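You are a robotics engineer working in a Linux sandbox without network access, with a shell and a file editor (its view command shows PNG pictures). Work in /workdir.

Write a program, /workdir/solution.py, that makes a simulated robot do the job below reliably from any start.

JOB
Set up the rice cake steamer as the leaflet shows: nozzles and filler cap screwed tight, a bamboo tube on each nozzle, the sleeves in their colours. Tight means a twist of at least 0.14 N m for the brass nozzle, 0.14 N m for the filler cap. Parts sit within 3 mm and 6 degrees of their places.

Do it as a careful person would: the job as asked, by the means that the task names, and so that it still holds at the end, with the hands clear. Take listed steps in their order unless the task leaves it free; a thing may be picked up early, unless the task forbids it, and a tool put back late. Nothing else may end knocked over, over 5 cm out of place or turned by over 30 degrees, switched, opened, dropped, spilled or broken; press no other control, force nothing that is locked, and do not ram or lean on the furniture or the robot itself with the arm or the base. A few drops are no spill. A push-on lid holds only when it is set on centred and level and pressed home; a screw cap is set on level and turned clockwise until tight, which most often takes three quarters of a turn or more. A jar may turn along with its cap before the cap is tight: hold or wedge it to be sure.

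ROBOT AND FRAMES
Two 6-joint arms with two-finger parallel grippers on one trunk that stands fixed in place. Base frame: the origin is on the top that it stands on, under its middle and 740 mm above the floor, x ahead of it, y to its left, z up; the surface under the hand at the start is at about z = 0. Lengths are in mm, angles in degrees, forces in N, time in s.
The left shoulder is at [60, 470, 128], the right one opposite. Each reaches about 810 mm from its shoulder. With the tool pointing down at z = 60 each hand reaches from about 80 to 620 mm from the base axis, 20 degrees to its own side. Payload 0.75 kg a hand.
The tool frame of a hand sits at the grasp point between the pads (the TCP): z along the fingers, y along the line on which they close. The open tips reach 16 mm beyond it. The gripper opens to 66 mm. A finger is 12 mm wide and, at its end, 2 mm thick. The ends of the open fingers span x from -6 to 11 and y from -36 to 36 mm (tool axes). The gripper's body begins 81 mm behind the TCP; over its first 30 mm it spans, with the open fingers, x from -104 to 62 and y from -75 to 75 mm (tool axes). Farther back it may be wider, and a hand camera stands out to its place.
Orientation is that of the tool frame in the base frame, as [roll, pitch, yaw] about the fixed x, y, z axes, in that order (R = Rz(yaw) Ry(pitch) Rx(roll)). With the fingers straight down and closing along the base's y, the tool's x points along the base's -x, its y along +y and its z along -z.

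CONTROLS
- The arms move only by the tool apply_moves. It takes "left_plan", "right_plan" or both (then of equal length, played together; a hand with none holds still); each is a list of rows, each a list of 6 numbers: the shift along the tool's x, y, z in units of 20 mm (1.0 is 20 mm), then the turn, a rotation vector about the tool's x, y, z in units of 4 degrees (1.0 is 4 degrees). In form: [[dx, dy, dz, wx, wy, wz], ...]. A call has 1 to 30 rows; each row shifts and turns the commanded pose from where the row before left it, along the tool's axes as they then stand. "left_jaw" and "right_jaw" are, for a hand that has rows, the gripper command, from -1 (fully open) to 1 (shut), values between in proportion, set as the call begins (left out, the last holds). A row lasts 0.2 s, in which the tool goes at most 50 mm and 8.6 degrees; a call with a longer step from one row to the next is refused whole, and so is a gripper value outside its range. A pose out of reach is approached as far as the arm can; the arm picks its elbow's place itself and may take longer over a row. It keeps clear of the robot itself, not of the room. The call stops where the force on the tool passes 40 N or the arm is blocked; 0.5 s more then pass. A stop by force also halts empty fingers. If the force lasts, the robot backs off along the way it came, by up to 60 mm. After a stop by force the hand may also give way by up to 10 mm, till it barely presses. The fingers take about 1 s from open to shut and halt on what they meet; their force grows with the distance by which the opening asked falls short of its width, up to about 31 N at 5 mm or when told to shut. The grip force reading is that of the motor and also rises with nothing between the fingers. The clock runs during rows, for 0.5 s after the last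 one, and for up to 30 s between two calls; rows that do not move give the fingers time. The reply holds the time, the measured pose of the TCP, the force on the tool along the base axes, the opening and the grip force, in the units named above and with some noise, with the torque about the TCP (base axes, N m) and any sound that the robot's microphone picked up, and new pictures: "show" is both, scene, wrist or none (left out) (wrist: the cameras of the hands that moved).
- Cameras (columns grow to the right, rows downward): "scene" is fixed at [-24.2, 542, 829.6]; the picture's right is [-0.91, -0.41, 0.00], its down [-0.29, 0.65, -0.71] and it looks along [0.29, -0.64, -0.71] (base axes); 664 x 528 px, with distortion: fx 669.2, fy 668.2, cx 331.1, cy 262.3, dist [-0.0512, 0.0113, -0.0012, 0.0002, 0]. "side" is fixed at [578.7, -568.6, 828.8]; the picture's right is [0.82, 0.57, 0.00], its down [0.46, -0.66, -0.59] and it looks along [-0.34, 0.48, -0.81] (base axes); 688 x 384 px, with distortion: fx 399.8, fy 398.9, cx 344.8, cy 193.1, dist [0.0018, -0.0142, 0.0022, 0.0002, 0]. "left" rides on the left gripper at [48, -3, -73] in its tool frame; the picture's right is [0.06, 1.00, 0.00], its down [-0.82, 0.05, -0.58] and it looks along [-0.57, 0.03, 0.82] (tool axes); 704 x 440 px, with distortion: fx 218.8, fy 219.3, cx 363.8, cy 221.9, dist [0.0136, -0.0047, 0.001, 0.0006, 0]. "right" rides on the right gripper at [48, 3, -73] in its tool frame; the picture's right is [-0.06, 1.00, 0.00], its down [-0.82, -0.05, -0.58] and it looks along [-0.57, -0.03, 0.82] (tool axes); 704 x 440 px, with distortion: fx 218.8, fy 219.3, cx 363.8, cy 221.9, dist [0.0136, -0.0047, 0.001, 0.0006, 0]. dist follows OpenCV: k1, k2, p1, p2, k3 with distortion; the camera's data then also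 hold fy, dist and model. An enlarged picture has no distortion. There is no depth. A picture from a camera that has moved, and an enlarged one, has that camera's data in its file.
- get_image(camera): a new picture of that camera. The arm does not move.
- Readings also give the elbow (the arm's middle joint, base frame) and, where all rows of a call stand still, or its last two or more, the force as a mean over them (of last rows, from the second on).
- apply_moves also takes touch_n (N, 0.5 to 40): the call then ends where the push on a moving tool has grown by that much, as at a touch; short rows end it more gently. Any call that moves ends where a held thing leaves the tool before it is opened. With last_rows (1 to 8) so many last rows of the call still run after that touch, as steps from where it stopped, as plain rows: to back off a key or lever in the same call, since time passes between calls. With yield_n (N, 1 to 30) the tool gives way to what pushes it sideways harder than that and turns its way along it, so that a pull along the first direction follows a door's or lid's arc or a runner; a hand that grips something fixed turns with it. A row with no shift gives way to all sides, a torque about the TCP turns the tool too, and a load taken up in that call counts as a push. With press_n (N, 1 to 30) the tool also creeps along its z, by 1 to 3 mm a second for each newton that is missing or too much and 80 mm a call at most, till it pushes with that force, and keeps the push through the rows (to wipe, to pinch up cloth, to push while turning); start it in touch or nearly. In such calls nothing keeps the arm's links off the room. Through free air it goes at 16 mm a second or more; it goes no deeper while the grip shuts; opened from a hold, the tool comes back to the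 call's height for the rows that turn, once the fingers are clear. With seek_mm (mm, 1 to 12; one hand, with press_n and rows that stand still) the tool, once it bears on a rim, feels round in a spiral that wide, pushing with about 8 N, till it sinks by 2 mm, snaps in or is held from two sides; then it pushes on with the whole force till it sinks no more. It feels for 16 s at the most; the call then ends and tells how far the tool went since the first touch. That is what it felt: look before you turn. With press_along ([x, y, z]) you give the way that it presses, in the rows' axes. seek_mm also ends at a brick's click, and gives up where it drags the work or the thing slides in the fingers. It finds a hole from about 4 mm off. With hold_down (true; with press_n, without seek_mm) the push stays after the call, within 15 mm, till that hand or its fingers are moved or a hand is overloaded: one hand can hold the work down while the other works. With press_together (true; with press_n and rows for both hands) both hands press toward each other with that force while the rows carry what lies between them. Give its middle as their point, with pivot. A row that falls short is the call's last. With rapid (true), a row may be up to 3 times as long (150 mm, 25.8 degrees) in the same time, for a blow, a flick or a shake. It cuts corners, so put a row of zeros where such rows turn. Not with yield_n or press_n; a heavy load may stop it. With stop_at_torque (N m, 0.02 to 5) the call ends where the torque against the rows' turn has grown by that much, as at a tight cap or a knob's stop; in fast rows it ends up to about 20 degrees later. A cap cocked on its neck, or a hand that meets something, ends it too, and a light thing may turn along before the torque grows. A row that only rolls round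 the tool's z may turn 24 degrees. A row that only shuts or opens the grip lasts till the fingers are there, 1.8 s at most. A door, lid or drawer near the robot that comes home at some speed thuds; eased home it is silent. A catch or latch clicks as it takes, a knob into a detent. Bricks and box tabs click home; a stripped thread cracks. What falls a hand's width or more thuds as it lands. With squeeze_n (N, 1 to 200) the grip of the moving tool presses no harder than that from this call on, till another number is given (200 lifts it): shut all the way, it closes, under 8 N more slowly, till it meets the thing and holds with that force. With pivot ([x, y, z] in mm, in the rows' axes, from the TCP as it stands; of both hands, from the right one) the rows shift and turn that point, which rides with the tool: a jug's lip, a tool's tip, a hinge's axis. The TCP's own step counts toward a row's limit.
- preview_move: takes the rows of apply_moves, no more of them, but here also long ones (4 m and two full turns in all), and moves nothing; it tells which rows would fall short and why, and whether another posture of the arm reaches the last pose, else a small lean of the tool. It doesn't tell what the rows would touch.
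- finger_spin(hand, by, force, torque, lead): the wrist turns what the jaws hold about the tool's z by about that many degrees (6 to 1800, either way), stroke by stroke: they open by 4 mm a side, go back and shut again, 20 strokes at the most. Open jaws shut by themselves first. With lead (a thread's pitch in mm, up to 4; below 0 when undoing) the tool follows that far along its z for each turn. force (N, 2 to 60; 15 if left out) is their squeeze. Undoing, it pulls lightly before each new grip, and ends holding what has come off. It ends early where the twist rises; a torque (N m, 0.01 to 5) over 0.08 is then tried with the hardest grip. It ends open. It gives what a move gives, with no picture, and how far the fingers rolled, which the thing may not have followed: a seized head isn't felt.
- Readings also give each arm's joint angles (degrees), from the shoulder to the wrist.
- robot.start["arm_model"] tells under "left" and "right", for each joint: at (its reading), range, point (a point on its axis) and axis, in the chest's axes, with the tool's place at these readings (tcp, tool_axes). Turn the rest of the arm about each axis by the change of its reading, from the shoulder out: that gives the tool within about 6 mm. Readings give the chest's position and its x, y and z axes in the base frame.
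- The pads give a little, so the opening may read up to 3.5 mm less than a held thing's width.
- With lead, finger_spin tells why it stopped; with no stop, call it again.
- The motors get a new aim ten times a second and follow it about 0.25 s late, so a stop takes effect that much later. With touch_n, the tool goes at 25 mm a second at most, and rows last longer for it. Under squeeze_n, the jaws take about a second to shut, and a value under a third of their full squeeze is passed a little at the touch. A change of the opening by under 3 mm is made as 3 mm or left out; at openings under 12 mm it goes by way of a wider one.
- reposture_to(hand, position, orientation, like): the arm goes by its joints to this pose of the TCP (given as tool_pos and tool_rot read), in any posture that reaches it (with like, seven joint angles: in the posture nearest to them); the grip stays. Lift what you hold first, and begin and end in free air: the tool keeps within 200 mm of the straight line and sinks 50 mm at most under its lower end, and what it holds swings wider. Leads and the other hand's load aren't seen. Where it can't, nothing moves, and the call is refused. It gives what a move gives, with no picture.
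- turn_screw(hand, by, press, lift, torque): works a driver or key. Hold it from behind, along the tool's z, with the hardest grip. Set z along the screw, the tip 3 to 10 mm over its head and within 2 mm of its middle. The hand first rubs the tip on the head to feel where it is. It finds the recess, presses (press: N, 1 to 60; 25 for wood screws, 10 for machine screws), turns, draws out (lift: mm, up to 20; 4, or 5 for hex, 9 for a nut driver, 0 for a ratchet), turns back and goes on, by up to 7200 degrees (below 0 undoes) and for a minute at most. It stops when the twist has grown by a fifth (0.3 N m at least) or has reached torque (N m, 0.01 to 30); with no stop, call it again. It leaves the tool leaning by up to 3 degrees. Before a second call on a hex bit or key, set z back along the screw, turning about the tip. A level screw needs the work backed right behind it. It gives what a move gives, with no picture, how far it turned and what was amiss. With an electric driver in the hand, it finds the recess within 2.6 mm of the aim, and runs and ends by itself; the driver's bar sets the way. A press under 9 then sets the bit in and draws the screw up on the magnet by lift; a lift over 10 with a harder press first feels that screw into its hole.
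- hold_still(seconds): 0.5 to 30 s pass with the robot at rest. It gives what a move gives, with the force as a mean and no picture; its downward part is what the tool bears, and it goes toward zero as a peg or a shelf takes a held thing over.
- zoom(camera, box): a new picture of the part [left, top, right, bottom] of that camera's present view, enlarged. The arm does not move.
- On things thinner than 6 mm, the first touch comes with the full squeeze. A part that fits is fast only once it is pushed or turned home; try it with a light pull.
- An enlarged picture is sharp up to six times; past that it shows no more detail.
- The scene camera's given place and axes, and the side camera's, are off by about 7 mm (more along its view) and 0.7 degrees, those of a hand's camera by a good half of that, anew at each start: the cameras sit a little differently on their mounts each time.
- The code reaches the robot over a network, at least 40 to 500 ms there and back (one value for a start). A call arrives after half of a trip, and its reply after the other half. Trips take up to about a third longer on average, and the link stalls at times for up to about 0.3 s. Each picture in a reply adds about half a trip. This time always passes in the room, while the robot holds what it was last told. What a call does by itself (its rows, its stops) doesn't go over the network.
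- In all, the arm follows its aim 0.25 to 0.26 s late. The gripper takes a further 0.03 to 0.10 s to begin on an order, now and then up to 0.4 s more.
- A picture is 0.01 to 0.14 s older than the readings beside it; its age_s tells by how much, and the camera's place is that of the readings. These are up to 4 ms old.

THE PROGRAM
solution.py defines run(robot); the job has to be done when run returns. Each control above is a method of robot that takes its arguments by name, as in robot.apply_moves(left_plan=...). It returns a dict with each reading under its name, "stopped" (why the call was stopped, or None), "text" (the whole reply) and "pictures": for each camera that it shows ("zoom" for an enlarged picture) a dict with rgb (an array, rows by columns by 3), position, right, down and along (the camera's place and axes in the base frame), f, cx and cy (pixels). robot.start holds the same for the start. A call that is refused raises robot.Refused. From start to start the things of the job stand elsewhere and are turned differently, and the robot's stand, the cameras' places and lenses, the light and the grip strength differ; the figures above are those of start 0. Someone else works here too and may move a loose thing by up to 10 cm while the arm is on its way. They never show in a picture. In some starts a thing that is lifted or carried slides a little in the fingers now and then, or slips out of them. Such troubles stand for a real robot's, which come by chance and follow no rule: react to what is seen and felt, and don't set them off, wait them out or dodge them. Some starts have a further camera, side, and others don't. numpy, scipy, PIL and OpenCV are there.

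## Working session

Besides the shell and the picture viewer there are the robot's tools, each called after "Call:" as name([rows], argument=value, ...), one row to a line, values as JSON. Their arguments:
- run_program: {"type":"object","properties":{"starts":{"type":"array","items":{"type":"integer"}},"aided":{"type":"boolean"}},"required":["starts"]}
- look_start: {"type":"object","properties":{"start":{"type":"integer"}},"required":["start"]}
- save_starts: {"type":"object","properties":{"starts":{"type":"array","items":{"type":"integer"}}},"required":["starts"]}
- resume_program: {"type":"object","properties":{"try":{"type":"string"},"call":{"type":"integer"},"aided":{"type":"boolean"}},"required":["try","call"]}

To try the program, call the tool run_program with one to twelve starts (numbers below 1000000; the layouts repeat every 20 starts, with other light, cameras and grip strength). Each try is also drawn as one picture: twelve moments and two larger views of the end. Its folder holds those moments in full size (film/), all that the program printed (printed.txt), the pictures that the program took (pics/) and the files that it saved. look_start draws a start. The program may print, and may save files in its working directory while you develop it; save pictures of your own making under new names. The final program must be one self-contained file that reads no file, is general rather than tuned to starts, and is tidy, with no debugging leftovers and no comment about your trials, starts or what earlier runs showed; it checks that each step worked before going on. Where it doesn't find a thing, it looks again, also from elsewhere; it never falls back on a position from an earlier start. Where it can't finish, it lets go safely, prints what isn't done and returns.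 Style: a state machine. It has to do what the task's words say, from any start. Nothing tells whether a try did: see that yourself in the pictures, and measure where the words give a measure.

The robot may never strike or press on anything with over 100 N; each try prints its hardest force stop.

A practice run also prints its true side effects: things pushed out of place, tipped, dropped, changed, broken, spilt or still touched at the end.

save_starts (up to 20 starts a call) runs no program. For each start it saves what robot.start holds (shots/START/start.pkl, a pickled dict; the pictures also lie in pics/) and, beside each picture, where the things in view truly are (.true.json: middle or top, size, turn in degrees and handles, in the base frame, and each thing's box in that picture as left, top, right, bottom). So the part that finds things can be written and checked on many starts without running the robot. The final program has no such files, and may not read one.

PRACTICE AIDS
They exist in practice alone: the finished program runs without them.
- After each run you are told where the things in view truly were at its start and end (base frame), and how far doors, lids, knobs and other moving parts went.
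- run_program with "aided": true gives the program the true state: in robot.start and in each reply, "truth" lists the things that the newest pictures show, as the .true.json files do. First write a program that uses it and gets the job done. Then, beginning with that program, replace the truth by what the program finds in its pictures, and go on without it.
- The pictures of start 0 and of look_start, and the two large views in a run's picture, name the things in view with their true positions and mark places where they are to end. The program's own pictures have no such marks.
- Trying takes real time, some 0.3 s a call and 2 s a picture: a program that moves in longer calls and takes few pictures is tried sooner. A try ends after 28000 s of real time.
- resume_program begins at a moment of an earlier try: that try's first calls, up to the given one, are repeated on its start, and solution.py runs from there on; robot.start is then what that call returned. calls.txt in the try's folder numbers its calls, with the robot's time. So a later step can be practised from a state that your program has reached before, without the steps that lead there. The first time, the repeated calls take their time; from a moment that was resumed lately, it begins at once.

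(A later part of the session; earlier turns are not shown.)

Call:
run_program(starts=[500,503,507,512,514,515,518,519], aided=true)

```text
start 500: the program ran to its end; ended at 1022 s after 572 calls; force stops 1, the hardest at 44 N; side effects: none; picture: runs/026_start500/film.png
truly, at the start (base frame, mm): steamer boiler middle [351.0, -104.0, 45.0], turned -89.0 degrees; bamboo tube middle [61.0, -337.0, 55.0], turned -66.0 degrees; red rattan sleeve middle [360.0, -305.0, 24.0], turned -95.0 degrees; bamboo tube middle [353.0, -384.0, 59.0], turned -95.0 degrees; yellow rattan sleeve middle [450.0, -312.0, 24.0], turned -95.0 degrees; bamboo tube middle [443.0, -392.0, 59.0], turned -95.0 degrees; green rattan sleeve middle [271.0, -297.0, 24.0], turned -95.0 degrees; brass nozzle middle [285.0, 100.0, 22.0], turned -91.0 degrees; brass nozzle middle [336.0, 174.0, 22.0], turned -91.0 degrees; brass nozzle middle [395.0, 98.0, 22.0], turned -91.0 degrees; filler cap middle [441.0, 173.0, 14.0], turned -91.0 degrees; bamboo tray middle [357.0, -344.0, 9.0], turned -95.0 degrees; nozzle tray middle [356.0, 139.0, 7.0], turned -91.0 degrees; rice cake steamer leaflet middle [630.0, -137.0, 133.0], turned -92.0 degrees
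truly, at the end (base frame, mm): steamer boiler middle [350.0, -106.0, 45.0], turned -90.0 degrees; bamboo tube middle [403.0, -105.0, 148.0], turned 116.0 degrees; red rattan sleeve middle [360.0, -305.0, 24.0], turned -95.0 degrees; bamboo tube middle [364.0, -55.0, 148.0], turned -64.0 degrees; yellow rattan sleeve middle [450.0, -313.0, 24.0], turned -95.0 degrees; bamboo tube middle [445.0, -208.0, 17.0], turned -53.0 degrees; green rattan sleeve middle [270.0, -298.0, 24.0], turned -95.0 degrees; brass nozzle middle [364.0, -156.0, 96.0], turned 15.0 degrees; brass nozzle middle [363.0, -56.0, 96.0], turned -83.0 degrees; brass nozzle middle [402.0, -106.0, 96.0], turned 3.0 degrees; filler cap middle [302.0, -106.0, 88.0], turned -11.0 degrees; bamboo tray middle [356.0, -346.0, 9.0], turned -95.0 degrees; polvoron press leaflet middle [414.0, 780.0, 443.0], turned -90.0 degrees; nozzle tray middle [356.0, 139.0, 7.0], turned -91.0 degrees
Setback: injected drop of the cap
Setback: injected drop of the tube
Setback: the tube can't be brought to its place
Setback: the tube can't be brought to its place
Setback: the tube can't be brought to its place
Setback: the tube can't be brought to its place
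Setback: the tube can't be brought to its place
Setback: the tube can't be brought to its place
Setback: the tube can't be brought to its place
Setback: the tube can't be brought to its place
Setback: the tube can't be brought to its place
Setback: the tube can't be brought to its place
Setback: the tube can't be brought to its place
Setback: the tube can't be brought to its place
Setback: the tube can't be brought to its place
Not done: the tube at place 3, the sleeve at place 1, the sleeve at place 2, the sleeve at place 3
cpu 179

start 503: the program ran to its end; ended at 1429 s after 705 calls; force stops 0; side effects: none; picture: runs/026_start503/film.png
truly, at the start (base frame, mm): steamer boiler middle [248.0, -5.0, 45.0], turned -92.0 degrees; bamboo tube middle [198.0, -281.0, 59.0], turned -129.0 degrees; red rattan sleeve middle [255.0, -213.0, 24.0], turned -88.0 degrees; bamboo tube middle [257.0, -293.0, 59.0], turned -88.0 degrees; yellow rattan sleeve middle [345.0, -210.0, 24.0], turned -88.0 degrees; bamboo tube middle [347.0, -290.0, 59.0], turned -88.0 degrees; green rattan sleeve middle [56.0, -234.0, 20.0], turned 63.0 degrees; brass nozzle middle [168.0, 209.0, 22.0], turned -95.0 degrees; brass nozzle middle [224.0, 279.0, 22.0], turned -95.0 degrees; brass nozzle middle [277.0, 199.0, 22.0], turned -95.0 degrees; filler cap middle [329.0, 270.0, 14.0], turned -95.0 degrees; rice cake steamer leaflet middle [531.0, 22.0, 133.0], turned -93.0 degrees; bamboo tray middle [256.0, -253.0, 9.0], turned -88.0 degrees; nozzle tray middle [241.0, 243.0, 7.0], turned -95.0 degrees
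truly, at the end (base frame, mm): steamer boiler middle [247.0, 0.0, 45.0], turned -91.0 degrees; bamboo tube middle [260.0, -51.0, 148.0], turned 106.0 degrees; red rattan sleeve middle [262.0, 49.0, 150.0], turned -142.0 degrees; bamboo tube middle [299.0, -1.0, 148.0], turned -58.0 degrees; yellow rattan sleeve middle [300.0, 0.0, 150.0], turned -61.0 degrees; bamboo tube middle [262.0, 50.0, 148.0], turned -48.0 degrees; green rattan sleeve middle [261.0, -51.0, 150.0], turned 32.0 degrees; brass nozzle middle [261.0, 50.0, 96.0], turned 75.0 degrees; brass nozzle middle [299.0, -1.0, 96.0], turned -43.0 degrees; brass nozzle middle [260.0, -51.0, 96.0], turned -6.0 degrees; filler cap middle [199.0, 1.0, 88.0], turned -44.0 degrees; bamboo tray middle [256.0, -253.0, 9.0], turned -88.0 degrees; nozzle tray middle [241.0, 243.0, 7.0], turned -95.0 degrees; soy sauce cruet middle [300.0, 780.0, 171.0], turned -90.0 degrees
Setback: injected drop of the nozzle
Setback: the left arm stopped in row 4 (left hand): the held thing left the tool
Setback: the left arm stopped in row 5 (left hand): the held thing left the tool
Setback: injected drop of the tube
Setback: injected drop of the red sleeve
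The steamer is set up.
cpu 136

start 507: the program ran to its end; ended at 2130 s after 1020 calls; force stops 0; side effects: none; picture: runs/026_start507/film.png
truly, at the start (base frame, mm): steamer boiler middle [382.0, -54.0, 45.0], turned -87.0 degrees; bamboo tube middle [296.0, -293.0, 59.0], turned 175.0 degrees; red rattan sleeve middle [358.0, -257.0, 24.0], turned -89.0 degrees; bamboo tube middle [359.0, -337.0, 59.0], turned -89.0 degrees; yellow rattan sleeve middle [448.0, -256.0, 24.0], turned -89.0 degrees; bamboo tube middle [449.0, -336.0, 59.0], turned -89.0 degrees; green rattan sleeve middle [182.0, -331.0, 20.0], turned -130.0 degrees; brass nozzle middle [263.0, 171.0, 22.0], turned -98.0 degrees; brass nozzle middle [322.0, 239.0, 22.0], turned -98.0 degrees; brass nozzle middle [372.0, 156.0, 22.0], turned -98.0 degrees; filler cap middle [427.0, 224.0, 14.0], turned -98.0 degrees; bamboo tray middle [358.0, -297.0, 9.0], turned -89.0 degrees; nozzle tray middle [338.0, 201.0, 7.0], turned -98.0 degrees; rice cake steamer leaflet middle [630.0, -6.0, 133.0], turned -87.0 degrees
truly, at the end (base frame, mm): steamer boiler middle [367.0, -76.0, 45.0], turned -84.0 degrees; bamboo tube middle [386.0, -123.0, 149.0], turned 55.0 degrees; red rattan sleeve middle [375.0, -26.0, 150.0], turned -157.0 degrees; bamboo tube middle [418.0, -71.0, 149.0], turned -40.0 degrees; yellow rattan sleeve middle [418.0, -71.0, 150.0], turned -69.0 degrees; bamboo tube middle [375.0, -25.0, 148.0], turned -69.0 degrees; green rattan sleeve middle [386.0, -123.0, 150.0], turned -44.0 degrees; brass nozzle middle [386.0, -125.0, 96.0], turned 149.0 degrees; brass nozzle middle [375.0, -25.0, 96.0], turned -168.0 degrees; brass nozzle middle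 [419.0, -70.0, 96.0], turned -64.0 degrees; filler cap middle [319.0, -82.0, 88.0], turned -96.0 degrees; bamboo tray middle [358.0, -297.0, 9.0], turned -89.0 degrees; nozzle tray middle [338.0, 201.0, 7.0], turned -98.0 degrees; soy sauce cruet middle [400.0, 730.0, 171.0], turned -90.0 degrees
Setback: the right arm stopped in row 10 (right hand): the held thing left the tool
Setback: injected drop of the nozzle
Setback: injected drop of the tube
Setback: not to be seen: the tube
Setback: the tube is not where it was
Setback: injected drop of the green sleeve
Setback: the green sleeve is not to be seen on the boiler
The steamer is set up.
cpu 476

start 512: the program ran to its end; ended at 2560 s after 1234 calls; force stops 0; side effects: none; picture: runs/026_start512/film.png
truly, at the start (base frame, mm): steamer boiler middle [323.0, 69.0, 45.0], turned 179.0 degrees; bamboo tube middle [196.0, -280.0, 55.0], turned -176.0 degrees; red rattan sleeve middle [349.0, -140.0, 24.0], turned -88.0 degrees; bamboo tube middle [352.0, -220.0, 59.0], turned -88.0 degrees; yellow rattan sleeve middle [439.0, -137.0, 24.0], turned -88.0 degrees; bamboo tube middle [442.0, -217.0, 59.0], turned -88.0 degrees; green rattan sleeve middle [274.0, -144.0, 24.0], turned 48.0 degrees; brass nozzle middle [278.0, 271.0, 22.0], turned -99.0 degrees; brass nozzle middle [339.0, 337.0, 22.0], turned -99.0 degrees; brass nozzle middle [386.0, 254.0, 22.0], turned -99.0 degrees; filler cap middle [443.0, 321.0, 14.0], turned -99.0 degrees; bamboo tray middle [351.0, -180.0, 9.0], turned -88.0 degrees; nozzle tray middle [353.0, 300.0, 7.0], turned -99.0 degrees; rice cake steamer leaflet middle [630.0, 57.0, 133.0], turned -92.0 degrees
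truly, at the end (base frame, mm): steamer boiler middle [317.0, 66.0, 45.0], turned -176.0 degrees; bamboo tube middle [321.0, 14.0, 148.0], turned 174.0 degrees; red rattan sleeve middle [369.0, 56.0, 150.0], turned -142.0 degrees; bamboo tube middle [369.0, 55.0, 148.0], turned -134.0 degrees; yellow rattan sleeve middle [515.0, 62.0, 27.0], turned -81.0 degrees; bamboo tube middle [268.0, 49.0, 148.0], turned -66.0 degrees; green rattan sleeve middle [269.0, 49.0, 150.0], turned 52.0 degrees; brass nozzle middle [321.0, 14.0, 96.0], turned 45.0 degrees; brass nozzle middle [268.0, 49.0, 96.0], turned -68.0 degrees; brass nozzle middle [369.0, 56.0, 96.0], turned 35.0 degrees; filler cap middle [314.0, 114.0, 88.0], turned 26.0 degrees; nozzle tray middle [353.0, 300.0, 7.0], turned -99.0 degrees; bamboo tray middle [351.0, -181.0, 9.0], turned -88.0 degrees
Setback: injected drop of the nozzle
Setback: the left arm stopped in row 18 (left hand): the held thing left the tool
Setback: the left arm stopped in row 6 (left hand): the held thing left the tool
Setback: injected drop of the tube
Setback: the tube is not to be made out in the fingers
Setback: the tube did not go on
Setback: the tube slid in the fingers
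Setback: the tube slid in the fingers
Setback: the tube slid in the fingers
Setback: the tube slid in the fingers
Setback: injected drop of the yellow sleeve
Setback: not to be seen: the yellow sleeve
Setback: not to be seen: the yellow sleeve
Setback: not to be seen: the yellow sleeve
Setback: not to be seen: the yellow sleeve
Setback: not to be seen: the yellow sleeve
Setback: not to be seen: the yellow sleeve
Setback: not to be seen: the yellow sleeve
Setback: not to be seen: the yellow sleeve
Setback: not to be seen: the yellow sleeve
Setback: not to be seen: the yellow sleeve
Setback: not to be seen: the yellow sleeve
Setback: not to be seen: the yellow sleeve
Not done: the sleeve at place 2
cpu 485

start 514: the program ran to its end; ended at 207 s after 111 calls; force stops 0; side effects: none; picture: runs/026_start514/film.png
truly, at the start (base frame, mm): steamer boiler middle [285.0, -1.0, 45.0], turned 174.0 degrees; bamboo tube middle [247.0, -200.0, 59.0], turned 151.0 degrees; red rattan sleeve middle [305.0, -200.0, 24.0], turned -90.0 degrees; bamboo tube middle [305.0, -280.0, 59.0], turned -90.0 degrees; yellow rattan sleeve middle [395.0, -200.0, 24.0], turned -90.0 degrees; bamboo tube middle [395.0, -280.0, 59.0], turned -90.0 degrees; green rattan sleeve middle [132.0, -265.0, 20.0], turned 156.0 degrees; brass nozzle middle [229.0, 207.0, 22.0], turned -90.0 degrees; brass nozzle middle [279.0, 282.0, 22.0], turned -90.0 degrees; brass nozzle middle [339.0, 206.0, 22.0], turned -90.0 degrees; filler cap middle [384.0, 281.0, 14.0], turned -90.0 degrees; rice cake steamer leaflet middle [584.0, 34.0, 133.0], turned -87.0 degrees; nozzle tray middle [299.0, 247.0, 7.0], turned -90.0 degrees; bamboo tray middle [305.0, -240.0, 9.0],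 turned -90.0 degrees
truly, at the end (base frame, mm): steamer boiler middle [285.0, -1.0, 45.0], turned 174.0 degrees; bamboo tube middle [247.0, -200.0, 59.0], turned 151.0 degrees; red rattan sleeve middle [305.0, -200.0, 24.0], turned -90.0 degrees; bamboo tube middle [305.0, -280.0, 59.0], turned -90.0 degrees; yellow rattan sleeve middle [395.0, -200.0, 24.0], turned -90.0 degrees; bamboo tube middle [395.0, -280.0, 59.0], turned -90.0 degrees; green rattan sleeve middle [132.0, -265.0, 20.0], turned 156.0 degrees; brass nozzle middle [229.0, 207.0, 22.0], turned -90.0 degrees; brass nozzle middle [279.0, 282.0, 22.0], turned -90.0 degrees; brass nozzle middle [339.0, 206.0, 22.0], turned -90.0 degrees; filler cap middle [368.0, 176.0, 18.0], turned -39.0 degrees; nozzle tray middle [299.0, 247.0, 7.0], turned -90.0 degrees; bamboo tray middle [305.0, -240.0, 9.0], turned -90.0 degrees; soy sauce cruet middle [350.0, 780.0, 171.0], turned -90.0 degrees
Setback: injected drop of the cap
Setback: the cap can't be brought to its place
Setback: the cap can't be brought to its place
Setback: the cap can't be brought to its place
Setback: the cap can't be brought to its place
Setback: the cap can't be brought to its place
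Setback: the cap can't be brought to its place
Setback: the cap can't be brought to its place
Setback: the cap can't be brought to its place
Setback: the cap can't be brought to its place
Setback: the cap can't be brought to its place
Setback: the cap can't be brought to its place
Setback: the cap can't be brought to its place
Not done: the cap at place 4, the nozzle at place 2, the nozzle at place 1, the nozzle at place 3, the tube at place 1, the tube at place 3, the tube at place 2, the sleeve at place 1, the sleeve at place 3, the sleeve at place 2
cpu 153

start 515: the program ran to its end; ended at 3162 s after 1155 calls; force stops 0; side effects: none; picture: runs/026_start515/film.png
truly, at the start (base frame, mm): steamer boiler middle [300.0, -66.0, 45.0], turned -90.0 degrees; bamboo tube middle [63.0, -253.0, 55.0], turned 129.0 degrees; red rattan sleeve middle [305.0, -250.0, 24.0], turned -90.0 degrees; bamboo tube middle [305.0, -330.0, 59.0], turned -90.0 degrees; yellow rattan sleeve middle [395.0, -250.0, 24.0], turned -90.0 degrees; bamboo tube middle [395.0, -330.0, 59.0], turned -90.0 degrees; green rattan sleeve middle [223.0, -272.0, 24.0], turned 165.0 degrees; brass nozzle middle [221.0, 154.0, 22.0], turned -96.0 degrees; brass nozzle middle [278.0, 223.0, 22.0], turned -96.0 degrees; brass nozzle middle [331.0, 143.0, 22.0], turned -96.0 degrees; filler cap middle [383.0, 213.0, 14.0], turned -96.0 degrees; nozzle tray middle [295.0, 187.0, 7.0], turned -96.0 degrees; bamboo tray middle [305.0, -290.0, 9.0], turned -90.0 degrees; rice cake steamer leaflet middle [588.0, -75.0, 133.0], turned -88.0 degrees
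truly, at the end (base frame, mm): steamer boiler middle [302.0, -69.0, 45.0], turned -92.0 degrees; bamboo tube middle [315.0, -119.0, 148.0], turned -30.0 degrees; red rattan sleeve middle [316.0, -19.0, 150.0], turned -152.0 degrees; bamboo tube middle [317.0, -19.0, 148.0], turned -63.0 degrees; yellow rattan sleeve middle [425.0, -90.0, 21.0], turned -131.0 degrees; bamboo tube middle [354.0, -70.0, 148.0], turned -62.0 degrees; green rattan sleeve middle [223.0, -272.0, 24.0], turned 165.0 degrees; brass nozzle middle [314.0, -119.0, 96.0], turned 17.0 degrees; brass nozzle middle [317.0, -19.0, 96.0], turned 26.0 degrees; brass nozzle middle [354.0, -70.0, 96.0], turned -166.0 degrees; filler cap middle [254.0, -67.0, 88.0], turned 28.0 degrees; bamboo tray middle [305.0, -290.0, 9.0], turned -90.0 degrees; soy sauce cruet middle [350.0, 730.0, 171.0], turned -90.0 degrees; nozzle tray middle [295.0, 187.0, 7.0], turned -96.0 degrees
Setback: the nozzle is not where it was
Setback: injected drop of the nozzle
Setback: the nozzle is not where it was
Setback: injected drop of the tube
Setback: not to be seen: the tube
Setback: not to be seen: the tube
Setback: not to be seen: the tube
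Setback: not to be seen: the tube
Setback: not to be seen: the tube
Setback: not to be seen: the tube
Setback: not to be seen: the tube
Setback: injected drop of the yellow sleeve
Setback: the yellow sleeve can't be brought to its place
Setback: the yellow sleeve can't be brought to its place
Setback: the yellow sleeve can't be brought to its place
Setback: the yellow sleeve can't be brought to its place
Setback: the yellow sleeve can't be brought to its place
Setback: the yellow sleeve can't be brought to its place
Setback: the yellow sleeve can't be brought to its place
Setback: the yellow sleeve can't be brought to its place
Setback: the yellow sleeve can't be brought to its place
Setback: the yellow sleeve can't be brought to its place
Setback: the yellow sleeve can't be brought to its place
Setback: the yellow sleeve can't be brought to its place
Not done: the sleeve at place 2, the sleeve at place 3
cpu 1345

start 518: the program ran to its end; ended at 962 s after 533 calls; force stops 0; side effects: none; picture: runs/026_start518/film.png
truly, at the start (base frame, mm): steamer boiler middle [315.0, -58.0, 45.0], turned -94.0 degrees; bamboo tube middle [184.0, -266.0, 55.0], turned -114.0 degrees; red rattan sleeve middle [368.0, -264.0, 24.0], turned -90.0 degrees; bamboo tube middle [367.0, -344.0, 59.0], turned -90.0 degrees; yellow rattan sleeve middle [458.0, -265.0, 24.0], turned -90.0 degrees; bamboo tube middle [457.0, -345.0, 59.0], turned -90.0 degrees; green rattan sleeve middle [278.0, -264.0, 24.0], turned -90.0 degrees; brass nozzle middle [262.0, 163.0, 22.0], turned -91.0 degrees; brass nozzle middle [314.0, 237.0, 22.0], turned -91.0 degrees; brass nozzle middle [372.0, 160.0, 22.0], turned -91.0 degrees; filler cap middle [419.0,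 234.0, 14.0], turned -91.0 degrees; bamboo tray middle [367.0, -304.0, 9.0], turned -90.0 degrees; nozzle tray middle [333.0, 201.0, 7.0], turned -91.0 degrees; rice cake steamer leaflet middle [622.0, -34.0, 133.0], turned -89.0 degrees
truly, at the end (base frame, mm): steamer boiler middle [315.0, -63.0, 45.0], turned -101.0 degrees; bamboo tube middle [366.0, -73.0, 149.0], turned -123.0 degrees; red rattan sleeve middle [368.0, -265.0, 24.0], turned -90.0 degrees; bamboo tube middle [337.0, -16.0, 148.0], turned -58.0 degrees; yellow rattan sleeve middle [436.0, -286.0, 24.0], turned -158.0 degrees; bamboo tube middle [505.0, -172.0, 20.0], turned 23.0 degrees; green rattan sleeve middle [278.0, -264.0, 24.0], turned -90.0 degrees; brass nozzle middle [366.0, -73.0, 96.0], turned 136.0 degrees; brass nozzle middle [337.0, -16.0, 96.0], turned 53.0 degrees; brass nozzle middle [319.0, -115.0, 96.0], turned 91.0 degrees; filler cap middle [267.0, -54.0, 88.0], turned -2.0 degrees; bamboo tray middle [367.0, -305.0, 9.0], turned -90.0 degrees; nozzle tray middle [333.0, 201.0, 7.0], turned -91.0 degrees
Setback: injected drop of the nozzle
Setback: injected drop of the tube
Setback: the tube can't be brought to its place
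Setback: the tube can't be brought to its place
Setback: the tube can't be brought to its place
Setback: the tube can't be brought to its place
Setback: the tube can't be brought to its place
Setback: the tube can't be brought to its place
Setback: the tube can't be brought to its place
Setback: the tube can't be brought to its place
Setback: the tube can't be brought to its place
Setback: the tube can't be brought to its place
Setback: the tube can't be brought to its place
Setback: the tube can't be brought to its place
Setback: the tube can't be brought to its place
Not done: the tube at place 3, the sleeve at place 1, the sleeve at place 2, the sleeve at place 3
cpu 197

start 519: the program ran to its end; ended at 2235 s after 1041 calls; force stops 0; side effects: none; picture: runs/026_start519/film.png
truly, at the start (base frame, mm): steamer boiler middle [288.0, -3.0, 45.0], turned -164.0 degrees; bamboo tube middle [78.0, -193.0, 55.0], turned -53.0 degrees; red rattan sleeve middle [321.0, -215.0, 24.0], turned -93.0 degrees; bamboo tube middle [318.0, -295.0, 59.0], turned -93.0 degrees; yellow rattan sleeve middle [411.0, -219.0, 24.0], turned -93.0 degrees; bamboo tube middle [407.0, -299.0, 59.0], turned -93.0 degrees; green rattan sleeve middle [52.0, -263.0, 20.0], turned -78.0 degrees; brass nozzle middle [223.0, 208.0, 22.0], turned -96.0 degrees; brass nozzle middle [280.0, 278.0, 22.0], turned -96.0 degrees; brass nozzle middle [332.0, 198.0, 22.0], turned -96.0 degrees; filler cap middle [384.0, 268.0, 14.0], turned -96.0 degrees; bamboo tray middle [319.0, -255.0, 9.0], turned -93.0 degrees; nozzle tray middle [296.0, 241.0, 7.0], turned -96.0 degrees; rice cake steamer leaflet middle [582.0, -11.0, 133.0], turned -88.0 degrees
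truly, at the end (base frame, mm): steamer boiler middle [288.0, -2.0, 45.0], turned -166.0 degrees; bamboo tube middle [300.0, -52.0, 148.0], turned -67.0 degrees; red rattan sleeve middle [323.0, -23.0, 209.0], turned -66.0 degrees; bamboo tube middle [340.0, -3.0, 148.0], turned -64.0 degrees; yellow rattan sleeve middle [411.0, -219.0, 24.0], turned -93.0 degrees; bamboo tube middle [242.0, -27.0, 148.0], turned -58.0 degrees; green rattan sleeve middle [52.0, -263.0, 20.0], turned -78.0 degrees; brass nozzle middle [340.0, -3.0, 96.0], turned 52.0 degrees; brass nozzle middle [242.0, -27.0, 96.0], turned 31.0 degrees; brass nozzle middle [300.0, -53.0, 96.0], turned 85.0 degrees; filler cap middle [276.0, 44.0, 88.0], turned 14.0 degrees; bamboo tray middle [320.0, -255.0, 9.0], turned -93.0 degrees; nozzle tray middle [296.0, 241.0, 7.0], turned -96.0 degrees
Setback: injected drop of the nozzle
Setback: injected drop of the tube
Setback: the tube is not to be seen on the boiler
Setback: injected drop of the red sleeve
Setback: the red sleeve is not to be seen on the boiler
Setback: not to be seen: the red sleeve
Setback: not to be seen: the red sleeve
Setback: not to be seen: the red sleeve
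Setback: not to be seen: the red sleeve
Setback: not to be seen: the red sleeve
Setback: not to be seen: the red sleeve
Setback: not to be seen: the red sleeve
Setback: not to be seen: the red sleeve
Setback: not to be seen: the red sleeve
Setback: not to be seen: the red sleeve
Setback: not to be seen: the red sleeve
Not done: the sleeve at place 1, the sleeve at place 2, the sleeve at place 3
cpu 434
```

```bash
cd /workdir; for r in runs/026_*; do echo == $r; grep -h "INJECT\|SETBACK\|^ *MOVE\|lay_down\|put_down" $r/log.txt | cut -c1-190 | uniq -w 45 | head -40; done
```

```text
== runs/026_start500
 > put_down #72 t132 left
MOVE the cap 3 right cost 1.7 1.6 lean 0
  INJECT the cap [ 334. -103.  118.] [([334.0, -105.0, 88.0], 0)]
  SETBACK injected drop of the cap #103 t181
MOVE the cap 3 right cost 1.9 1.8 lean 0
 > put_down #190 t332 right
MOVE the nozzle 2 right cost 2.1 1.9 lean 0
 > put_down #285 t504 right
MOVE the nozzle 1 right cost 2.3 1.8 lean 0
 > put_down #391 t682 right
MOVE the nozzle 0 right cost 2.4 1.9 lean 0
MOVE the tube 0 right cost 0.4 0.4 lean 8
MOVE the tube 1 right cost 0.3 1.8 lean 16
  INJECT the tube [ 421. -137.  151.] [([61.0, -337.0, 55.0], 0), ([364.0, -55.0, 148.0], 1), ([447.0, -209.0, 17.0], 92)]
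  SETBACK injected drop of the tube #526 t905
MOVE the tube 1 right cost 1.7 1.1 lean 32
  SETBACK the right arm stopped in row 2 (right hand): the force on the tool passed its limit at 44 N (the readings are from after the stop) #565 t977
 SETBACK the tube can't be brought to its place #571 t988
== runs/026_start503
MOVE the cap 3 left cost 0.7 1.6 lean 0
MOVE the nozzle 2 left cost 0.8 4.4 lean 0
  INJECT the nozzle [200. 113.  87.] [([157.0, 112.0, 15.0], 107), ([224.0, 279.0, 22.0], 0), ([277.0, 199.0, 22.0], 0)]
  SETBACK injected drop of the nozzle #129 t266
MOVE the nozzle 2 left cost 0.8 4.5 lean 0
  SETBACK the left arm stopped in row 4 (left hand): the held thing left the tool #150 t312
  SETBACK the left arm stopped in row 5 (left hand): the held thing left the tool #168 t350
MOVE the nozzle 2 left cost 1.0 4.7 lean 0
MOVE the nozzle 1 left cost 0.9 2.2 lean 0
 > put_down #333 t708 left
MOVE the nozzle 0 left cost 3.0 1.8 lean 0
MOVE the tube 0 right cost 0.8 0.4 lean 16
MOVE the tube 1 right cost 0.9 1.2 lean 16
  INJECT the tube [ 212. -198.   88.] [([181.0, -198.0, 21.0], 92), ([257.0, -293.0, 59.0], 0), ([262.0, 50.0, 148.0], 0)]
  SETBACK injected drop of the tube #470 t980
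MOVE the tube 1 right cost 0.4 1.4 lean 16
MOVE the tube 2 right cost 1.8 2.9 lean 56
MOVE the red sleeve 0 right cost 1.6 1.5 lean 40
  INJECT the red sleeve [ 266. -127.  209.] [([353.0, 39.0, 21.0], 90)]
  SETBACK injected drop of the red sleeve #579 t1188
MOVE the red sleeve 0 left cost 5.4 1.6 lean 56
MOVE the yellow sleeve 1 right cost 0.4 2.2 lean 16
MOVE the green sleeve 2 right cost 0.4 0.3 lean 8
== runs/026_start507
  SETBACK the right arm stopped in row 10 (right hand): the held thing left the tool #64 t122
 > put_down #84 t161 left
MOVE the cap 3 right cost 1.7 1.6 lean 0
 > put_down #187 t347 right
MOVE the nozzle 2 right cost 2.1 1.9 lean 0
 > put_down #299 t555 right
MOVE the nozzle 1 right cost 2.4 2.6 lean 0
 > put_down #403 t753 left
MOVE the nozzle 0 right cost 2.4 3.0 lean 0
  INJECT the nozzle [375. -51. 130.] [([386.0, -125.0, 96.0], 0), ([371.0, -51.0, 96.0], 0), ([419.0, -71.0, 96.0], 0)]
  SETBACK injected drop of the nozzle #434 t813
MOVE the nozzle 0 right cost 3.2 3.1 lean 0
MOVE the tube 0 right cost 0.6 0.4 lean 16
  INJECT the tube [374. -84. 148.] [([371.0, -85.0, 133.0], 1), ([359.0, -337.0, 59.0], 0), ([449.0, -336.0, 59.0], 0)]
  SETBACK injected drop of the tube #525 t994
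  SETBACK not to be seen: the tube #610 t1277
MOVE the tube 0 right cost 0.8 0.6 lean 16
MOVE the tube 1 right cost 1.5 2.1 lean 16
   SETBACK the tube is not where it was #715 t1470
 > lay_down #781 t1658 left
MOVE the tube 2 left cost 1.4 4.6 lean 64
MOVE the red sleeve 0 right cost 1.2 1.1 lean 32
MOVE the yellow sleeve 1 right cost 0.5 2.0 lean 24
MOVE the green sleeve 2 right cost 0.6 0.4 lean 8
  INJECT the green sleeve [ 389. -127.  253.] [([502.0, -440.0, 21.0], 90)]
  SETBACK injected drop of the green sleeve #927 t1931
  SETBACK the green sleeve is not to be seen on the boiler #932 t1938
MOVE the green sleeve 2 right cost 1.9 1.5 lean 48
== runs/026_start512
MOVE the cap 3 left cost 0.8 1.6 lean 0
MOVE the nozzle 1 left cost 0.8 1.9 lean 0
MOVE the nozzle 0 left cost 0.9 1.9 lean 0
MOVE the nozzle 2 left cost 0.9 1.9 lean 0
  INJECT the nozzle [272.  64. 136.] [([322.0, 19.0, 96.0], 0), ([272.0, 58.0, 103.0], 0), ([372.0, 57.0, 96.0], 0)]
  SETBACK injected drop of the nozzle #273 t520
 SETBACK the left arm stopped in row 18 (left hand): the held thing left the tool #289 t554
 SETBACK the left arm stopped in row 6 (left hand): the held thing left the tool #304 t584
MOVE the tube 0 right cost 0.9 0.3 lean 32
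  INJECT the tube [369.  62. 161.] [([196.0, -280.0, 55.0], 0), ([371.0, 56.0, 163.0], 3), ([442.0, -217.0, 59.0], 0)]
  SETBACK injected drop of the tube #382 t746
MOVE the tube 0 right cost 0.9 0.3 lean 32
  SETBACK the tube is not to be made out in the fingers #385 t748
MOVE the tube 0 right cost 0.9 0.3 lean 32
  SETBACK the tube did not go on #407 t809
MOVE the tube 0 right cost 0.9 0.3 lean 32
  SETBACK the tube slid in the fingers #414 t817
 > put_down #416 t822 right
  SETBACK the tube slid in the fingers #417 t822
 > put_down #421 t832 right
  SETBACK the tube slid in the fingers #424 t836
 > lay_down #426 t840 right
MOVE the tube 0 left cost 1.1 0.7 lean 8
 SETBACK the tube slid in the fingers #455 t898
MOVE the tube 0 left cost 1.1 0.7 lean 8
MOVE the tube 2 right cost 0.3 0.6 lean 16
MOVE the tube 1 right cost 0.8 1.6 lean 24
MOVE the red sleeve 0 left cost 2.2 1.0 lean 40
MOVE the green sleeve 2 left cost 0.6 0.3 lean 32
MOVE the yellow sleeve 1 right cost 0.8 0.8 lean 32
  INJECT the yellow sleeve [432. -35. 145.] [([515.0, 62.0, 27.0], 30)]
  SETBACK injected drop of the yellow sleeve #666 t1242
  SETBACK not to be seen: the yellow sleeve #725 t1357
== runs/026_start514
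MOVE the cap 3 left cost 0.9 1.6 lean 0
  INJECT the cap [366. 177.  84.] [([368.0, 176.0, 18.0], 15)]
  SETBACK injected drop of the cap #70 t118
 SETBACK the cap can't be brought to its place #110 t171
== runs/026_start515
 > put_down #67 t139 left
MOVE the cap 3 right cost 1.7 1.6 lean 0
 > put_down #153 t309 right
MOVE the nozzle 2 right cost 2.1 2.0 lean 0
   SETBACK the nozzle is not where it was #242 t487
 > put_down #259 t529 left
MOVE the nozzle 1 right cost 2.5 1.9 lean 0
  INJECT the nozzle [323. -63. 131.] [([312.0, -119.0, 96.0], 0), ([278.0, 223.0, 22.0], 0), ([315.0, -62.0, 96.0], 0)]
  SETBACK injected drop of the nozzle #288 t586
MOVE the nozzle 1 right cost 2.6 1.9 lean 0
   SETBACK the nozzle is not where it was #369 t755
MOVE the nozzle 0 left cost 0.9 4.6 lean 0
MOVE the tube 0 right cost 0.3 0.4 lean 8
MOVE the tube 1 right cost 0.5 1.2 lean 24
MOVE the tube 2 right cost 0.7 0.5 lean 0
  INJECT the tube [ 177. -154.  117.] [([80.0, -127.0, 17.0], 92), ([317.0, -19.0, 148.0], 0), ([354.0, -70.0, 148.0], 0)]
  SETBACK injected drop of the tube #538 t1067
  SETBACK not to be seen: the tube #602 t1303
  SETBACK not to be seen: the tube #672 t1541
  SETBACK not to be seen: the tube #746 t1792
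  SETBACK not to be seen: the tube #799 t2022
  SETBACK not to be seen: the tube #875 t2280
  SETBACK not to be seen: the tube #940 t2534
  SETBACK not to be seen: the tube #1027 t2810
MOVE the tube 2 right cost 3.4 3.0 lean 56
MOVE the red sleeve 0 right cost 1.0 1.9 lean 24
MOVE the yellow sleeve 1 right cost 0.4 2.0 lean 16
  INJECT the yellow sleeve [ 396. -131.  193.] [([425.0, -90.0, 21.0], 90)]
  SETBACK injected drop of the yellow sleeve #1148 t3119
 SETBACK the yellow sleeve can't be brought to its place #1154 t3128
== runs/026_start518
MOVE the cap 3 left cost 0.8 5.5 lean 0
 > put_down #132 t236 left
MOVE the nozzle 2 right cost 2.1 1.9 lean 0
 > put_down #232 t418 left
MOVE the nozzle 1 right cost 2.1 1.7 lean 0
  INJECT the nozzle [332. -67. 122.] [([330.0, -69.0, 96.0], 0), ([314.0, 237.0, 22.0], 0), ([318.0, -116.0, 96.0], 0)]
  SETBACK injected drop of the nozzle #261 t464
MOVE the nozzle 1 right cost 2.8 1.8 lean 0
MOVE the nozzle 0 left cost 0.9 5.3 lean 0
MOVE the tube 0 right cost 0.3 0.4 lean 16
MOVE the tube 1 right cost 0.3 1.2 lean 16
  INJECT the tube [ 416. -135.  136.] [([184.0, -266.0, 55.0], 0), ([337.0, -16.0, 148.0], 0), ([505.0, -172.0, 20.0], 85)]
  SETBACK injected drop of the tube #487 t857
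MOVE the tube 1 right cost 0.5 1.7 lean 8
 SETBACK the tube can't be brought to its place #532 t929
== runs/026_start519
MOVE the cap 3 left cost 0.8 1.6 lean 0
 > put_down #128 t239 left
MOVE the nozzle 1 right cost 2.2 1.9 lean 0
  INJECT the nozzle [292. -32. 119.] [([223.0, 208.0, 22.0], 0), ([280.0, 278.0, 22.0], 0), ([298.0, -31.0, 96.0], 0)]
  SETBACK injected drop of the nozzle #156 t289
MOVE the nozzle 1 right cost 2.7 2.0 lean 0
MOVE the nozzle 0 left cost 0.9 3.2 lean 0
MOVE the nozzle 2 left cost 0.9 2.2 lean 0
MOVE the tube 0 right cost 0.3 0.3 lean 16
MOVE the tube 1 right cost 0.3 0.4 lean 8
MOVE the tube 2 right cost 0.3 2.3 lean 16
  INJECT the tube [222. -33. 154.] [([300.0, -52.0, 148.0], 0), ([339.0, -3.0, 148.0], 0), ([211.0, -133.0, 17.0], 92)]
  SETBACK injected drop of the tube #479 t870
  SETBACK the tube is not to be seen on the boiler #486 t879
MOVE the tube 2 right cost 2.8 2.7 lean 40
MOVE the red sleeve 0 right cost 0.4 1.7 lean 16
  INJECT the red sleeve [326. -15. 254.] [([323.0, -23.0, 209.0], 47)]
  SETBACK injected drop of the red sleeve #551 t1008
  SETBACK the red sleeve is not to be seen on the boiler #556 t1015
  SETBACK not to be seen: the red sleeve #601 t1140
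  SETBACK not to be seen: the red sleeve #644 t1247
  SETBACK not to be seen: the red sleeve #690 t1360
  SETBACK not to be seen: the red sleeve #734 t1464
  SETBACK not to be seen: the red sleeve #778 t1583
  SETBACK not to be seen: the red sleeve #821 t1686
  SETBACK not to be seen: the red sleeve #865 t1803
  SETBACK not to be seen: the red sleeve #904 t1900
  SETBACK not to be seen: the red sleeve #948 t2008
  SETBACK not to be seen: the red sleeve #999 t2121
  SETBACK not to be seen: the red sleeve #1040 t2229
```

```bash
cd /workdir; show(){ awk -v a="$2" -v b="$3" '{ if (match($0,/#[0-9]+/)) n=substr($0,RSTART+1,RLENGTH-1)+0; if (n>=a && n<=b) print }' runs/$1/log.txt | grep -v KEPT | cut -c1-${4:-175}; }; declare -f show > dev/show.sh; show 026_start503 137 188 | grep -v "^ *fit.* 0\.[4-6]"; echo; show 026_start507 50 66
```

```text
> choose #137 t279
> fetch #137 t279
 > approach #137 t279 left nozzle
  travel l [224.2 276.2  91.4] F[ 1. -1.  6.] tw-0.02 o46.1 [-49. -14. 131.  -0.  64.  -4.]
  > sight #138 t291 left nozzle
   fit #139 0.89 n191 rot [0.1 0.1 0. ] d [ 0.7 -0.1  0.8] at [223.1 277.9   3.7] tilt 0.1 | brass nozzle [1. 1. 0.] tilt 0
  glide l [223.7 277.3  55.9] F[ 2. -1.  6.] tw-0.01 o46.1 miss [ 0.6 -0.6  1.7] rot [-0.1  0.1  0. ] 
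  glide l [223.9 277.4  55.1] F[ 2. -1.  6.] tw0.02 o46.1 miss [ 0.8 -0.5  0.9] rot [ 0.1 -0.3  0. ] 
  > sight #141 t296 left nozzle
   fit #142 0.88 n309 rot [0.1 0.1 0. ] d [0.3 0.1 0.1] at [223.3 278.1   3.8] tilt 0.1 | brass nozzle [ 1.  1. -0.] tilt 0
  glide l [224.1 276.9  22.1] F[ 1. -1.  6.] tw-0.04 o46.1 miss [ 0.8 -1.2  0.8] rot [-0.3 -0.2 -0. ] 
  glide l [223.3 278.2  14.6] F[ 1. -1.  4.] tw0.01 o46.1 miss [-0.1  0.1  0.3] rot [-0.2 -0.1 -0.1] 
  > grasp #144 t301 left nozzle
   jaws 0 l [223.  278.6  13.5] F[ 3. -3.  6.] tw0.02 o31.0
 > lift #145 t303 left
  glide l [223.3 278.6  17.6] F[ -1.  -1. -10.] tw0.03 o31.0 miss [0.3 0.  0.1] rot [ 0.3  0.1 -0.1] 
  glide l [222.7 277.5  23.4] F[ 1. -2. -8.] tw-0.00 o31.0 miss [-0.3 -1.2 -0.1] rot [-0.4 -0.1 -0.1] 
  glide l [221.5 280.2  30.2] F[-0. -1. -9.] tw0.05 o31.0 miss [-1.6  1.6 -1.3] rot [0.2 0.4 0.3] 
MOVE the nozzle 2 left cost 0.8 4.5 lean 0
> set_on #149 t309
 > carry #149 t309 left
  SETBACK the left arm stopped in row 4 (left hand): the held thing left the tool #150 t312
> recover #150 t312
 jaws 0 l [248.1 224.4  83.7] F[-0.  1.  1.] tw0.03 o0.0
 jaws 46.0 l [247.9 224.2  83.9] F[ 1. -0. -2.] tw0.02 o45.6
 > withdraw #153 t316 left
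  glide l [247.5 224.2  89.9] F[-0. -1. -7.] tw-0.06 o45.6 miss [-0.4  0.1 -2. ] rot [0.2 0.4 0. ] 
  glide l [247.2 224.5 131.9] F[ 1.  0. -8.] tw0.03 o45.6 miss [-0.6  0.3  0.1] rot [0.2 0.1 0.1] 
 > withdraw #155 t320 right
> choose #155 t320
> find_parts #155 t320
 > search #155 t320
  travel l [185.6 246.3 294.4] F[ 1.  0. -7.] tw-0.06 o65.5 [-64. -19.  93.   4. 103. -63.]
  > spot_parts #157 t323 left
   fit #157 0.99 n64 rot [-0. -0. -0.] d [10.3  5.2 -0.4] at [276.3 197.2   1.6] tilt 0.0 | brass nozzle [1. 2. 2.] tilt 0
   fit #157 0.96 n72 rot [-0.  0. -0.] d [ 7.9 -6.7 -0.1] at [225.9 233.3   1.9] tilt 0.0 | brass nozzle [2. 2. 2.] tilt 0
   fit #157 0.91 n36 rot [ -1.    1.  -79.7] d [-29.6  30.4  -3. ] at [172.5 109.3  17.5] tilt 105.7 | brass nozzle [2. 3. 2.] tilt 107
> choose #158 t323
> fetch #158 t323
 > approach #158 t323 left nozzle
  travel l [275.  196.4  92.3] F[ 0. -2.  4.] tw0.01 o45.6 [-51.   3. 112.  -0.  65.  -6.]
  > sight #159 t335 left nozzle
   fit #160 0.87 n195 rot [ 0.1  0.1 -0. ] d [0.4 0.2 0.7] at [276.1 197.8   3.5] tilt 0.1 | brass nozzle [1. 1. 0.] tilt 0
  glide l [276.6 198.1  54. ] F[ 2. -2.  5.] tw0.07 o45.6 miss [0.5 0.3 0. ] rot [-0.1 -0.1 -0.2] 
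  > sight #161 t338 left nozzle
  glide l [277.2 197.4  22.3] F[-0. -3.  4.] tw-0.01 o45.6 miss [ 0.9 -0.6  0.7] rot [ 0.2  0.2 -0.1] 
  glide l [275.6 197.9  13.8] F[ 1. -2.  5.] tw-0.05 o45.6 miss [-0.7 -0.1 -0.8] rot [ 0.2  0.2 -0.2] 
  > grasp #164 t343 left nozzle
   jaws 0 l [274.9 198.4  12.8] F[ 2. -2.  6.] tw0.02 o30.7
 > lift #165 t344 left
  glide l [275.3 197.9  17.4] F[ 3. -3. -8.] tw0.06 o30.7 miss [ 0.4 -0.5  0.6] rot [-0.1 -0.1  0.1] 
  glide l [273.8 198.3  20.4] F[ -1.   1. -10.] tw-0.03 o30.7 miss [-1.2 -0.1 -2.4] rot [0.3 0.4 0.1] 
  SETBACK the left arm stopped in row 5 (left hand): the held thing left the tool #168 t350
> recover #168 t350
 jaws 0 l [275.1 200.   29.2] F[ 1. -2.  0.] tw0.03 o19.9
 jaws 46.0 l [275.1 199.9  29.3] F[-2.  2. -2.] tw0.04 o45.8
 > withdraw #171 t354 left
  glide l [273.7 200.7  35.8] F[-1. -0. -7.] tw-0.01 o45.8 miss [-1.4  0.8 -1.5] rot [-0.1  0.1  0. ] 
  glide l [274.3 199.7 130.7] F[-0. -1. -7.] tw-0.01 o45.8 miss [-0.7 -0.1 -0.6] rot [0.1 0.  0. ] 
 > withdraw #173 t359 right
> choose #173 t359
> find_parts #173 t359
 > search #173 t359
  travel l [262.8 196.4 312.7] F[ -8.   8. -10.] tw0.01 o66.0 [-48.   4.  67.  -9. 115. -51.]
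  > spot_parts #175 t363 left
   fit #175 0.98 n75 rot [-0.  0.  0.] d [ 8.2  6.9 -0.4] at [274.2 198.9   1.6] tilt 0.0 | brass nozzle [2. 2. 2.] tilt 0
   fit #175 0.97 n75 rot [ 0. -0. -0.] d [ 7.1 -6.6 -0.4] at [225.1 233.4   1.6] tilt 0.0 | brass nozzle [3. 2. 2.] tilt 0
   fit #175 0.83 n32 rot [  0.2  -0.6 -79.3] d [-29.3  31.   -1.3] at [172.5 110.3  20.3] tilt 107.6 | brass nozzle [2. 2. 0.] tilt 107
   fit #175 0.72 n34 rot [ -0.7  -0.6 -21.2] d [ 27.1 -16.2  -0.2] at [241.6  60.6  21.6] tilt 107.8 | steamer boil [  7. -82.  29.] tilt 0
> choose #176 t363
> fetch #176 t363
 > approach #176 t363 left nozzle
  travel l [274.2 198.9  84.2] F[  8. -10.  -1.] tw0.07 o45.8 [-51.   3. 112.  -0.  65. -51.]
  > sight #177 t375 left nozzle
   fit #178 0.85 n195 rot [-0.   0.1  0. ] d [0.8 0.  1. ] at [275.1 199.3   3.3] tilt 0.1 | brass nozzle [1. 2. 0.] tilt 0
  glide l [275.8 198.4  54.8] F[ 0. -2.  5.] tw0.06 o45.8 miss [ 0.8 -0.9  1. ] rot [ 0.1 -0.2  0.4] 
  > sight #179 t378 left nozzle
   fit #180 0.86 n309 rot [-0.   0.1 -0. ] d [0.3 0.2 0.7] at [275.3 199.5   4. ] tilt 0.1 | brass nozzle [ 1.  2. -0.] tilt 0
  glide l [276.7 199.4  21.4] F[ 2. -2.  5.] tw0.01 o45.8 miss [ 1.4 -0.1 -0.2] rot [-0.3 -0.  -0. ] 
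  glide l [276.  200.3  13.9] F[-1.  1.  2.] tw0.05 o45.8 miss [ 0.7  0.8 -0.7] rot [-0.2  0.1 -0. ] 
  > grasp #182 t383 left nozzle
   jaws 0 l [275.9 200.4  13.8] F[-1.  0.  5.] tw0.04 o31.4
 > lift #183 t385 left
  glide l [274.5 199.9  17. ] F[ 0. -0. -9.] tw0.03 o31.4 miss [-1.4 -0.5 -0.8] rot [ 0.2 -0.1  0. ] 
  glide l [274.9 201.8  21.6] F[-0. -0. -9.] tw-0.03 o31.4 miss [-1.   1.4 -2.2] rot [ 0.2  0.2 -0.1] 
  glide l [275.  201.5  29.9] F[-0. -2. -9.] tw-0.02 o31.4 miss [-0.9  1.1 -1.9] rot [ 0.1  0.2 -0.1] 
MOVE the nozzle 2 left cost 1.0 4.7 lean 0
> set_on #187 t392
 > carry #187 t392 left
  travel l [248.4 -41.1 147.8] F[-9. 22. -8.] tw-0.02 o31.4 [ -69.   43.   38.   -0.  100. -150.]
 > sight_held #188 t399 left

  > spot_parts #52 t96 right
   fit #52 0.96 n24 rot [-0. -0. -0.] d [ -5.9 -15.2   0.1] at [ 452.1 -255.2    2.1] tilt 0.0 | yellow ratta [-4. -1.  2.] tilt 0
   fit #52 0.93 n32 rot [ 0. -0. -0.] d [ -0.4 -16.8  -0.3] at [ 361.6 -256.8    1.7] tilt 0.0 | red rattan s [-4. -0.  2.] tilt 0
   fit #52 0.93 n32 rot [ 0. -0.  0.] d [ -0.5 -16.8  -0.2] at [ 361.5 -256.8    1.8] tilt 0.0 | red rattan s [-4. -0.  2.] tilt 0
   fit #52 0.70 n43 rot [-0.  0. -0.] d [14.3  0.5  0.1] at [ 184.3 -335.5    2.1] tilt 0.0 | green rattan [-2.  4. -2.] tilt 0
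   fit #52 0.62 n37 rot [ 0. -0.  0.] d [ 6.8 17.8 -0.2] at [ 320.8 -270.2    1.8] tilt 0.0 | red rattan s [37. 13.  2.] tilt 0
   fit #52 0.54 n35 rot [-0. -0.  0.] d [13.8 -2.9  0. ] at [ 375.8 -242.9    2. ] tilt 0.0 | red rattan s [-18. -14.   2.] tilt 0
   fit #52 0.52 n35 rot [ 0. -0.  0.] d [11.2 21.7  0.1] at [ 421.2 -314.3    2.1] tilt 0.0 | bamboo tube [ 28. -22.  37.] tilt 0
   fit #52 0.51 n34 rot [0. 0. 0.] d [-16.3   8.2  -0. ] at [ 393.7 -327.8    2. ] tilt 0.0 | bamboo tray [-36.  31. -13.] tilt 0
   fit #52 0.51 n18 rot [0. 0. 0.] d [ -7.6 -27.3  -0. ] at [ 498.4 -363.3    2. ] tilt 0.0 | bamboo tube [-49.  27.  37.] tilt 0
   fit #52 0.51 n35 rot [-0.  0. -0.] d [-20.9 -13.4   0.1] at [ 341.1 -253.4    2.1] tilt 0.0 | red rattan s [17. -4.  2.] tilt 0
   fit #52 0.49 n35 rot [ 0. -0. -0.] d [ 20.8 -14.1  -0.1] at [ 334.8 -254.1    1.9] tilt 0.0 | red rattan s [23. -3.  2.] tilt 0
   fit #52 0.48 n35 rot [-0. -0. -0.] d [ 14.2 -22.2   0. ] at [ 424.2 -310.2    2. ] tilt 0.0 | bamboo tube [ 25. -26.  37.] tilt 0
   fit #52 0.45 n34 rot [-0. -0.  0.] d [-6.8 21.2 -0. ] at [ 403.2 -362.8    2. ] tilt 0.0 | bamboo tube [-44.  26.  37.] tilt 0
   fit #52 0.94 n65 rot [ 0.  0. -0.] d [ 0.8 -1.5  0.5] at [ 362.7 -337.5    2.5] tilt 0.0 | bamboo tube [-4.  0.  1.] tilt 0
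   fit #52 0.94 n67 rot [-0.  0.  0.] d [-14.2  -5.4   0.5] at [ 299.7 -293.4    2.5] tilt 0.0 | bamboo tube [-4.  0.  1.] tilt 0
   fit #52 0.87 n50 rot [-0.  0.  0.] d [-4.7  0.2  0.5] at [ 453.2 -335.9    2.5] tilt 0.0 | bamboo tube [-4. -0.  2.] tilt 0
   fit #52 0.67 n22 rot [-0.  0. -0.] d [ -5.5 -15.7   0.1] at [ 452.5 -255.7    2.1] tilt 0.0 | yellow ratta [ -4.  -0. -33.] tilt 0
   fit #52 0.57 n63 rot [ 0.  0. -0.] d [16.3 -8.5 -0.2] at [ 186.3 -344.5    1.8] tilt 0.0 | green rattan [ -4.  13. -37.] tilt 0
   fit #52 0.52 n29 rot [-0.  0.  0.] d [20.3 20.2 -0.1] at [ 430.3 -267.8    1.9] tilt 0.0 | yellow ratta [ 18.  12. -33.] tilt 0
   fit #52 0.52 n29 rot [-0.  0. -0.] d [20.3 20.3 -0.1] at [ 430.3 -267.7    1.9] tilt 0.0 | yellow ratta [ 18.  12. -33.] tilt 0
   fit #52 0.50 n38 rot [0. 0. 0.] d [10.3 19.9 -0.1] at [ 468.3 -364.1    1.9] tilt 0.0 | bamboo tube [-19.  28.   2.] tilt 0
   fit #52 0.49 n64 rot [0. 0. 0.] d [19.7 -6.7 -0.1] at [ 381.7 -294.7    1.9] tilt 0.0 | bamboo tube [-23. -42.   2.] tilt 0
   fit #52 0.45 n64 rot [ 0. -0.  0.] d [18.6  5.8  0.1] at [ 332.6 -282.2    2.1] tilt 0.0 | bamboo tube [-37. -11.   2.] tilt 0
   fit #53 0.88 n106 rot [0. 0. 0.] d [-1.5 -0.2  2.1] at [ 450.6 -255.5    4.1] tilt 0.0 | yellow ratta [-3. -1. -0.] tilt 0
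   fit #54 0.84 n189 rot [ 0.   0.1 -0. ] d [-2.1 -0.2  3.1] at [ 451.  -336.     5.1] tilt 0.1 | bamboo tube [-2.  0. -1.] tilt 0
> choose #54 t96
> pull_boiler #54 t96
 > approach #54 t96 right stud
  travel r [393.8  -5.9 130.4] F[-12. -18.  -4.] tw0.02 o26.0 [55. 43. 38. -2. 91.  7.]
  glide r [396.2  -1.9 107.2] F[16. 23.  4.] tw0.01 o26.0 miss [0.5 2.2 4.2] rot [ 0.5  0.  -0.2] 
  glide r [395.4  -4.4 102.3] F[15. 22.  2.] tw0.00 o26.0 miss [-0.3 -0.3 -0.7] rot [ 0.   0.2 -0.2] 
  > follow #57 t107 right stud
   fit #58 0.83 n36 rot [-0.  0.  0.] d [-0.1 -0.8  0.1] at [395.6  -4.8   0.1] tilt 0.0 | steamer boil [-14. -49.   0.] tilt 0
  glide r [394.9  -5.5  92.4] F[14. 19.  2.] tw-0.04 o26.0 miss [-0.7 -0.7  0.9] rot [-0.3  0.2  0. ] 
  glide r [395.3  -5.1  83.9] F[6. 8. 4.] tw-0.01 o26.0 miss [-0.3 -0.2 -0.6] rot [ 0.1 -0.   0.1] 
  > grasp #60 t111 right stud
   jaws 0 r [395.4  -4.6  83. ] F[ 9. 11.  6.] tw0.00 o11.2
 > tow #61 t112 right
  glide r [388.7  -7.6  83.1] F[19. 28. -3.] tw0.02 o11.2 miss [-0.6  5.7  0.2] rot [ 0.6 -0.3  0.9] 
  glide r [380.8 -14.5  83.3] F[16. 27.  2.] tw0.06 o11.2 miss [-2.8  6.7  0.3] rot [ 0.7 -0.3  0.7] 
  SETBACK the right arm stopped in row 10 (right hand): the held thing left the tool #64 t122
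> recover #64 t122
 > withdraw #64 t122 left
 jaws 26.0 r [372.5 -32.5  83.2] F[-3. -3. -1.] tw0.04 o26.0
 > withdraw #66 t125 right
  glide r [372.6 -31.4  95.3] F[-0.  1. -7.] tw0.02 o26.0 miss [0.1 1.1 0.1] rot [ 0.4 -0.1 -0.1] 
```

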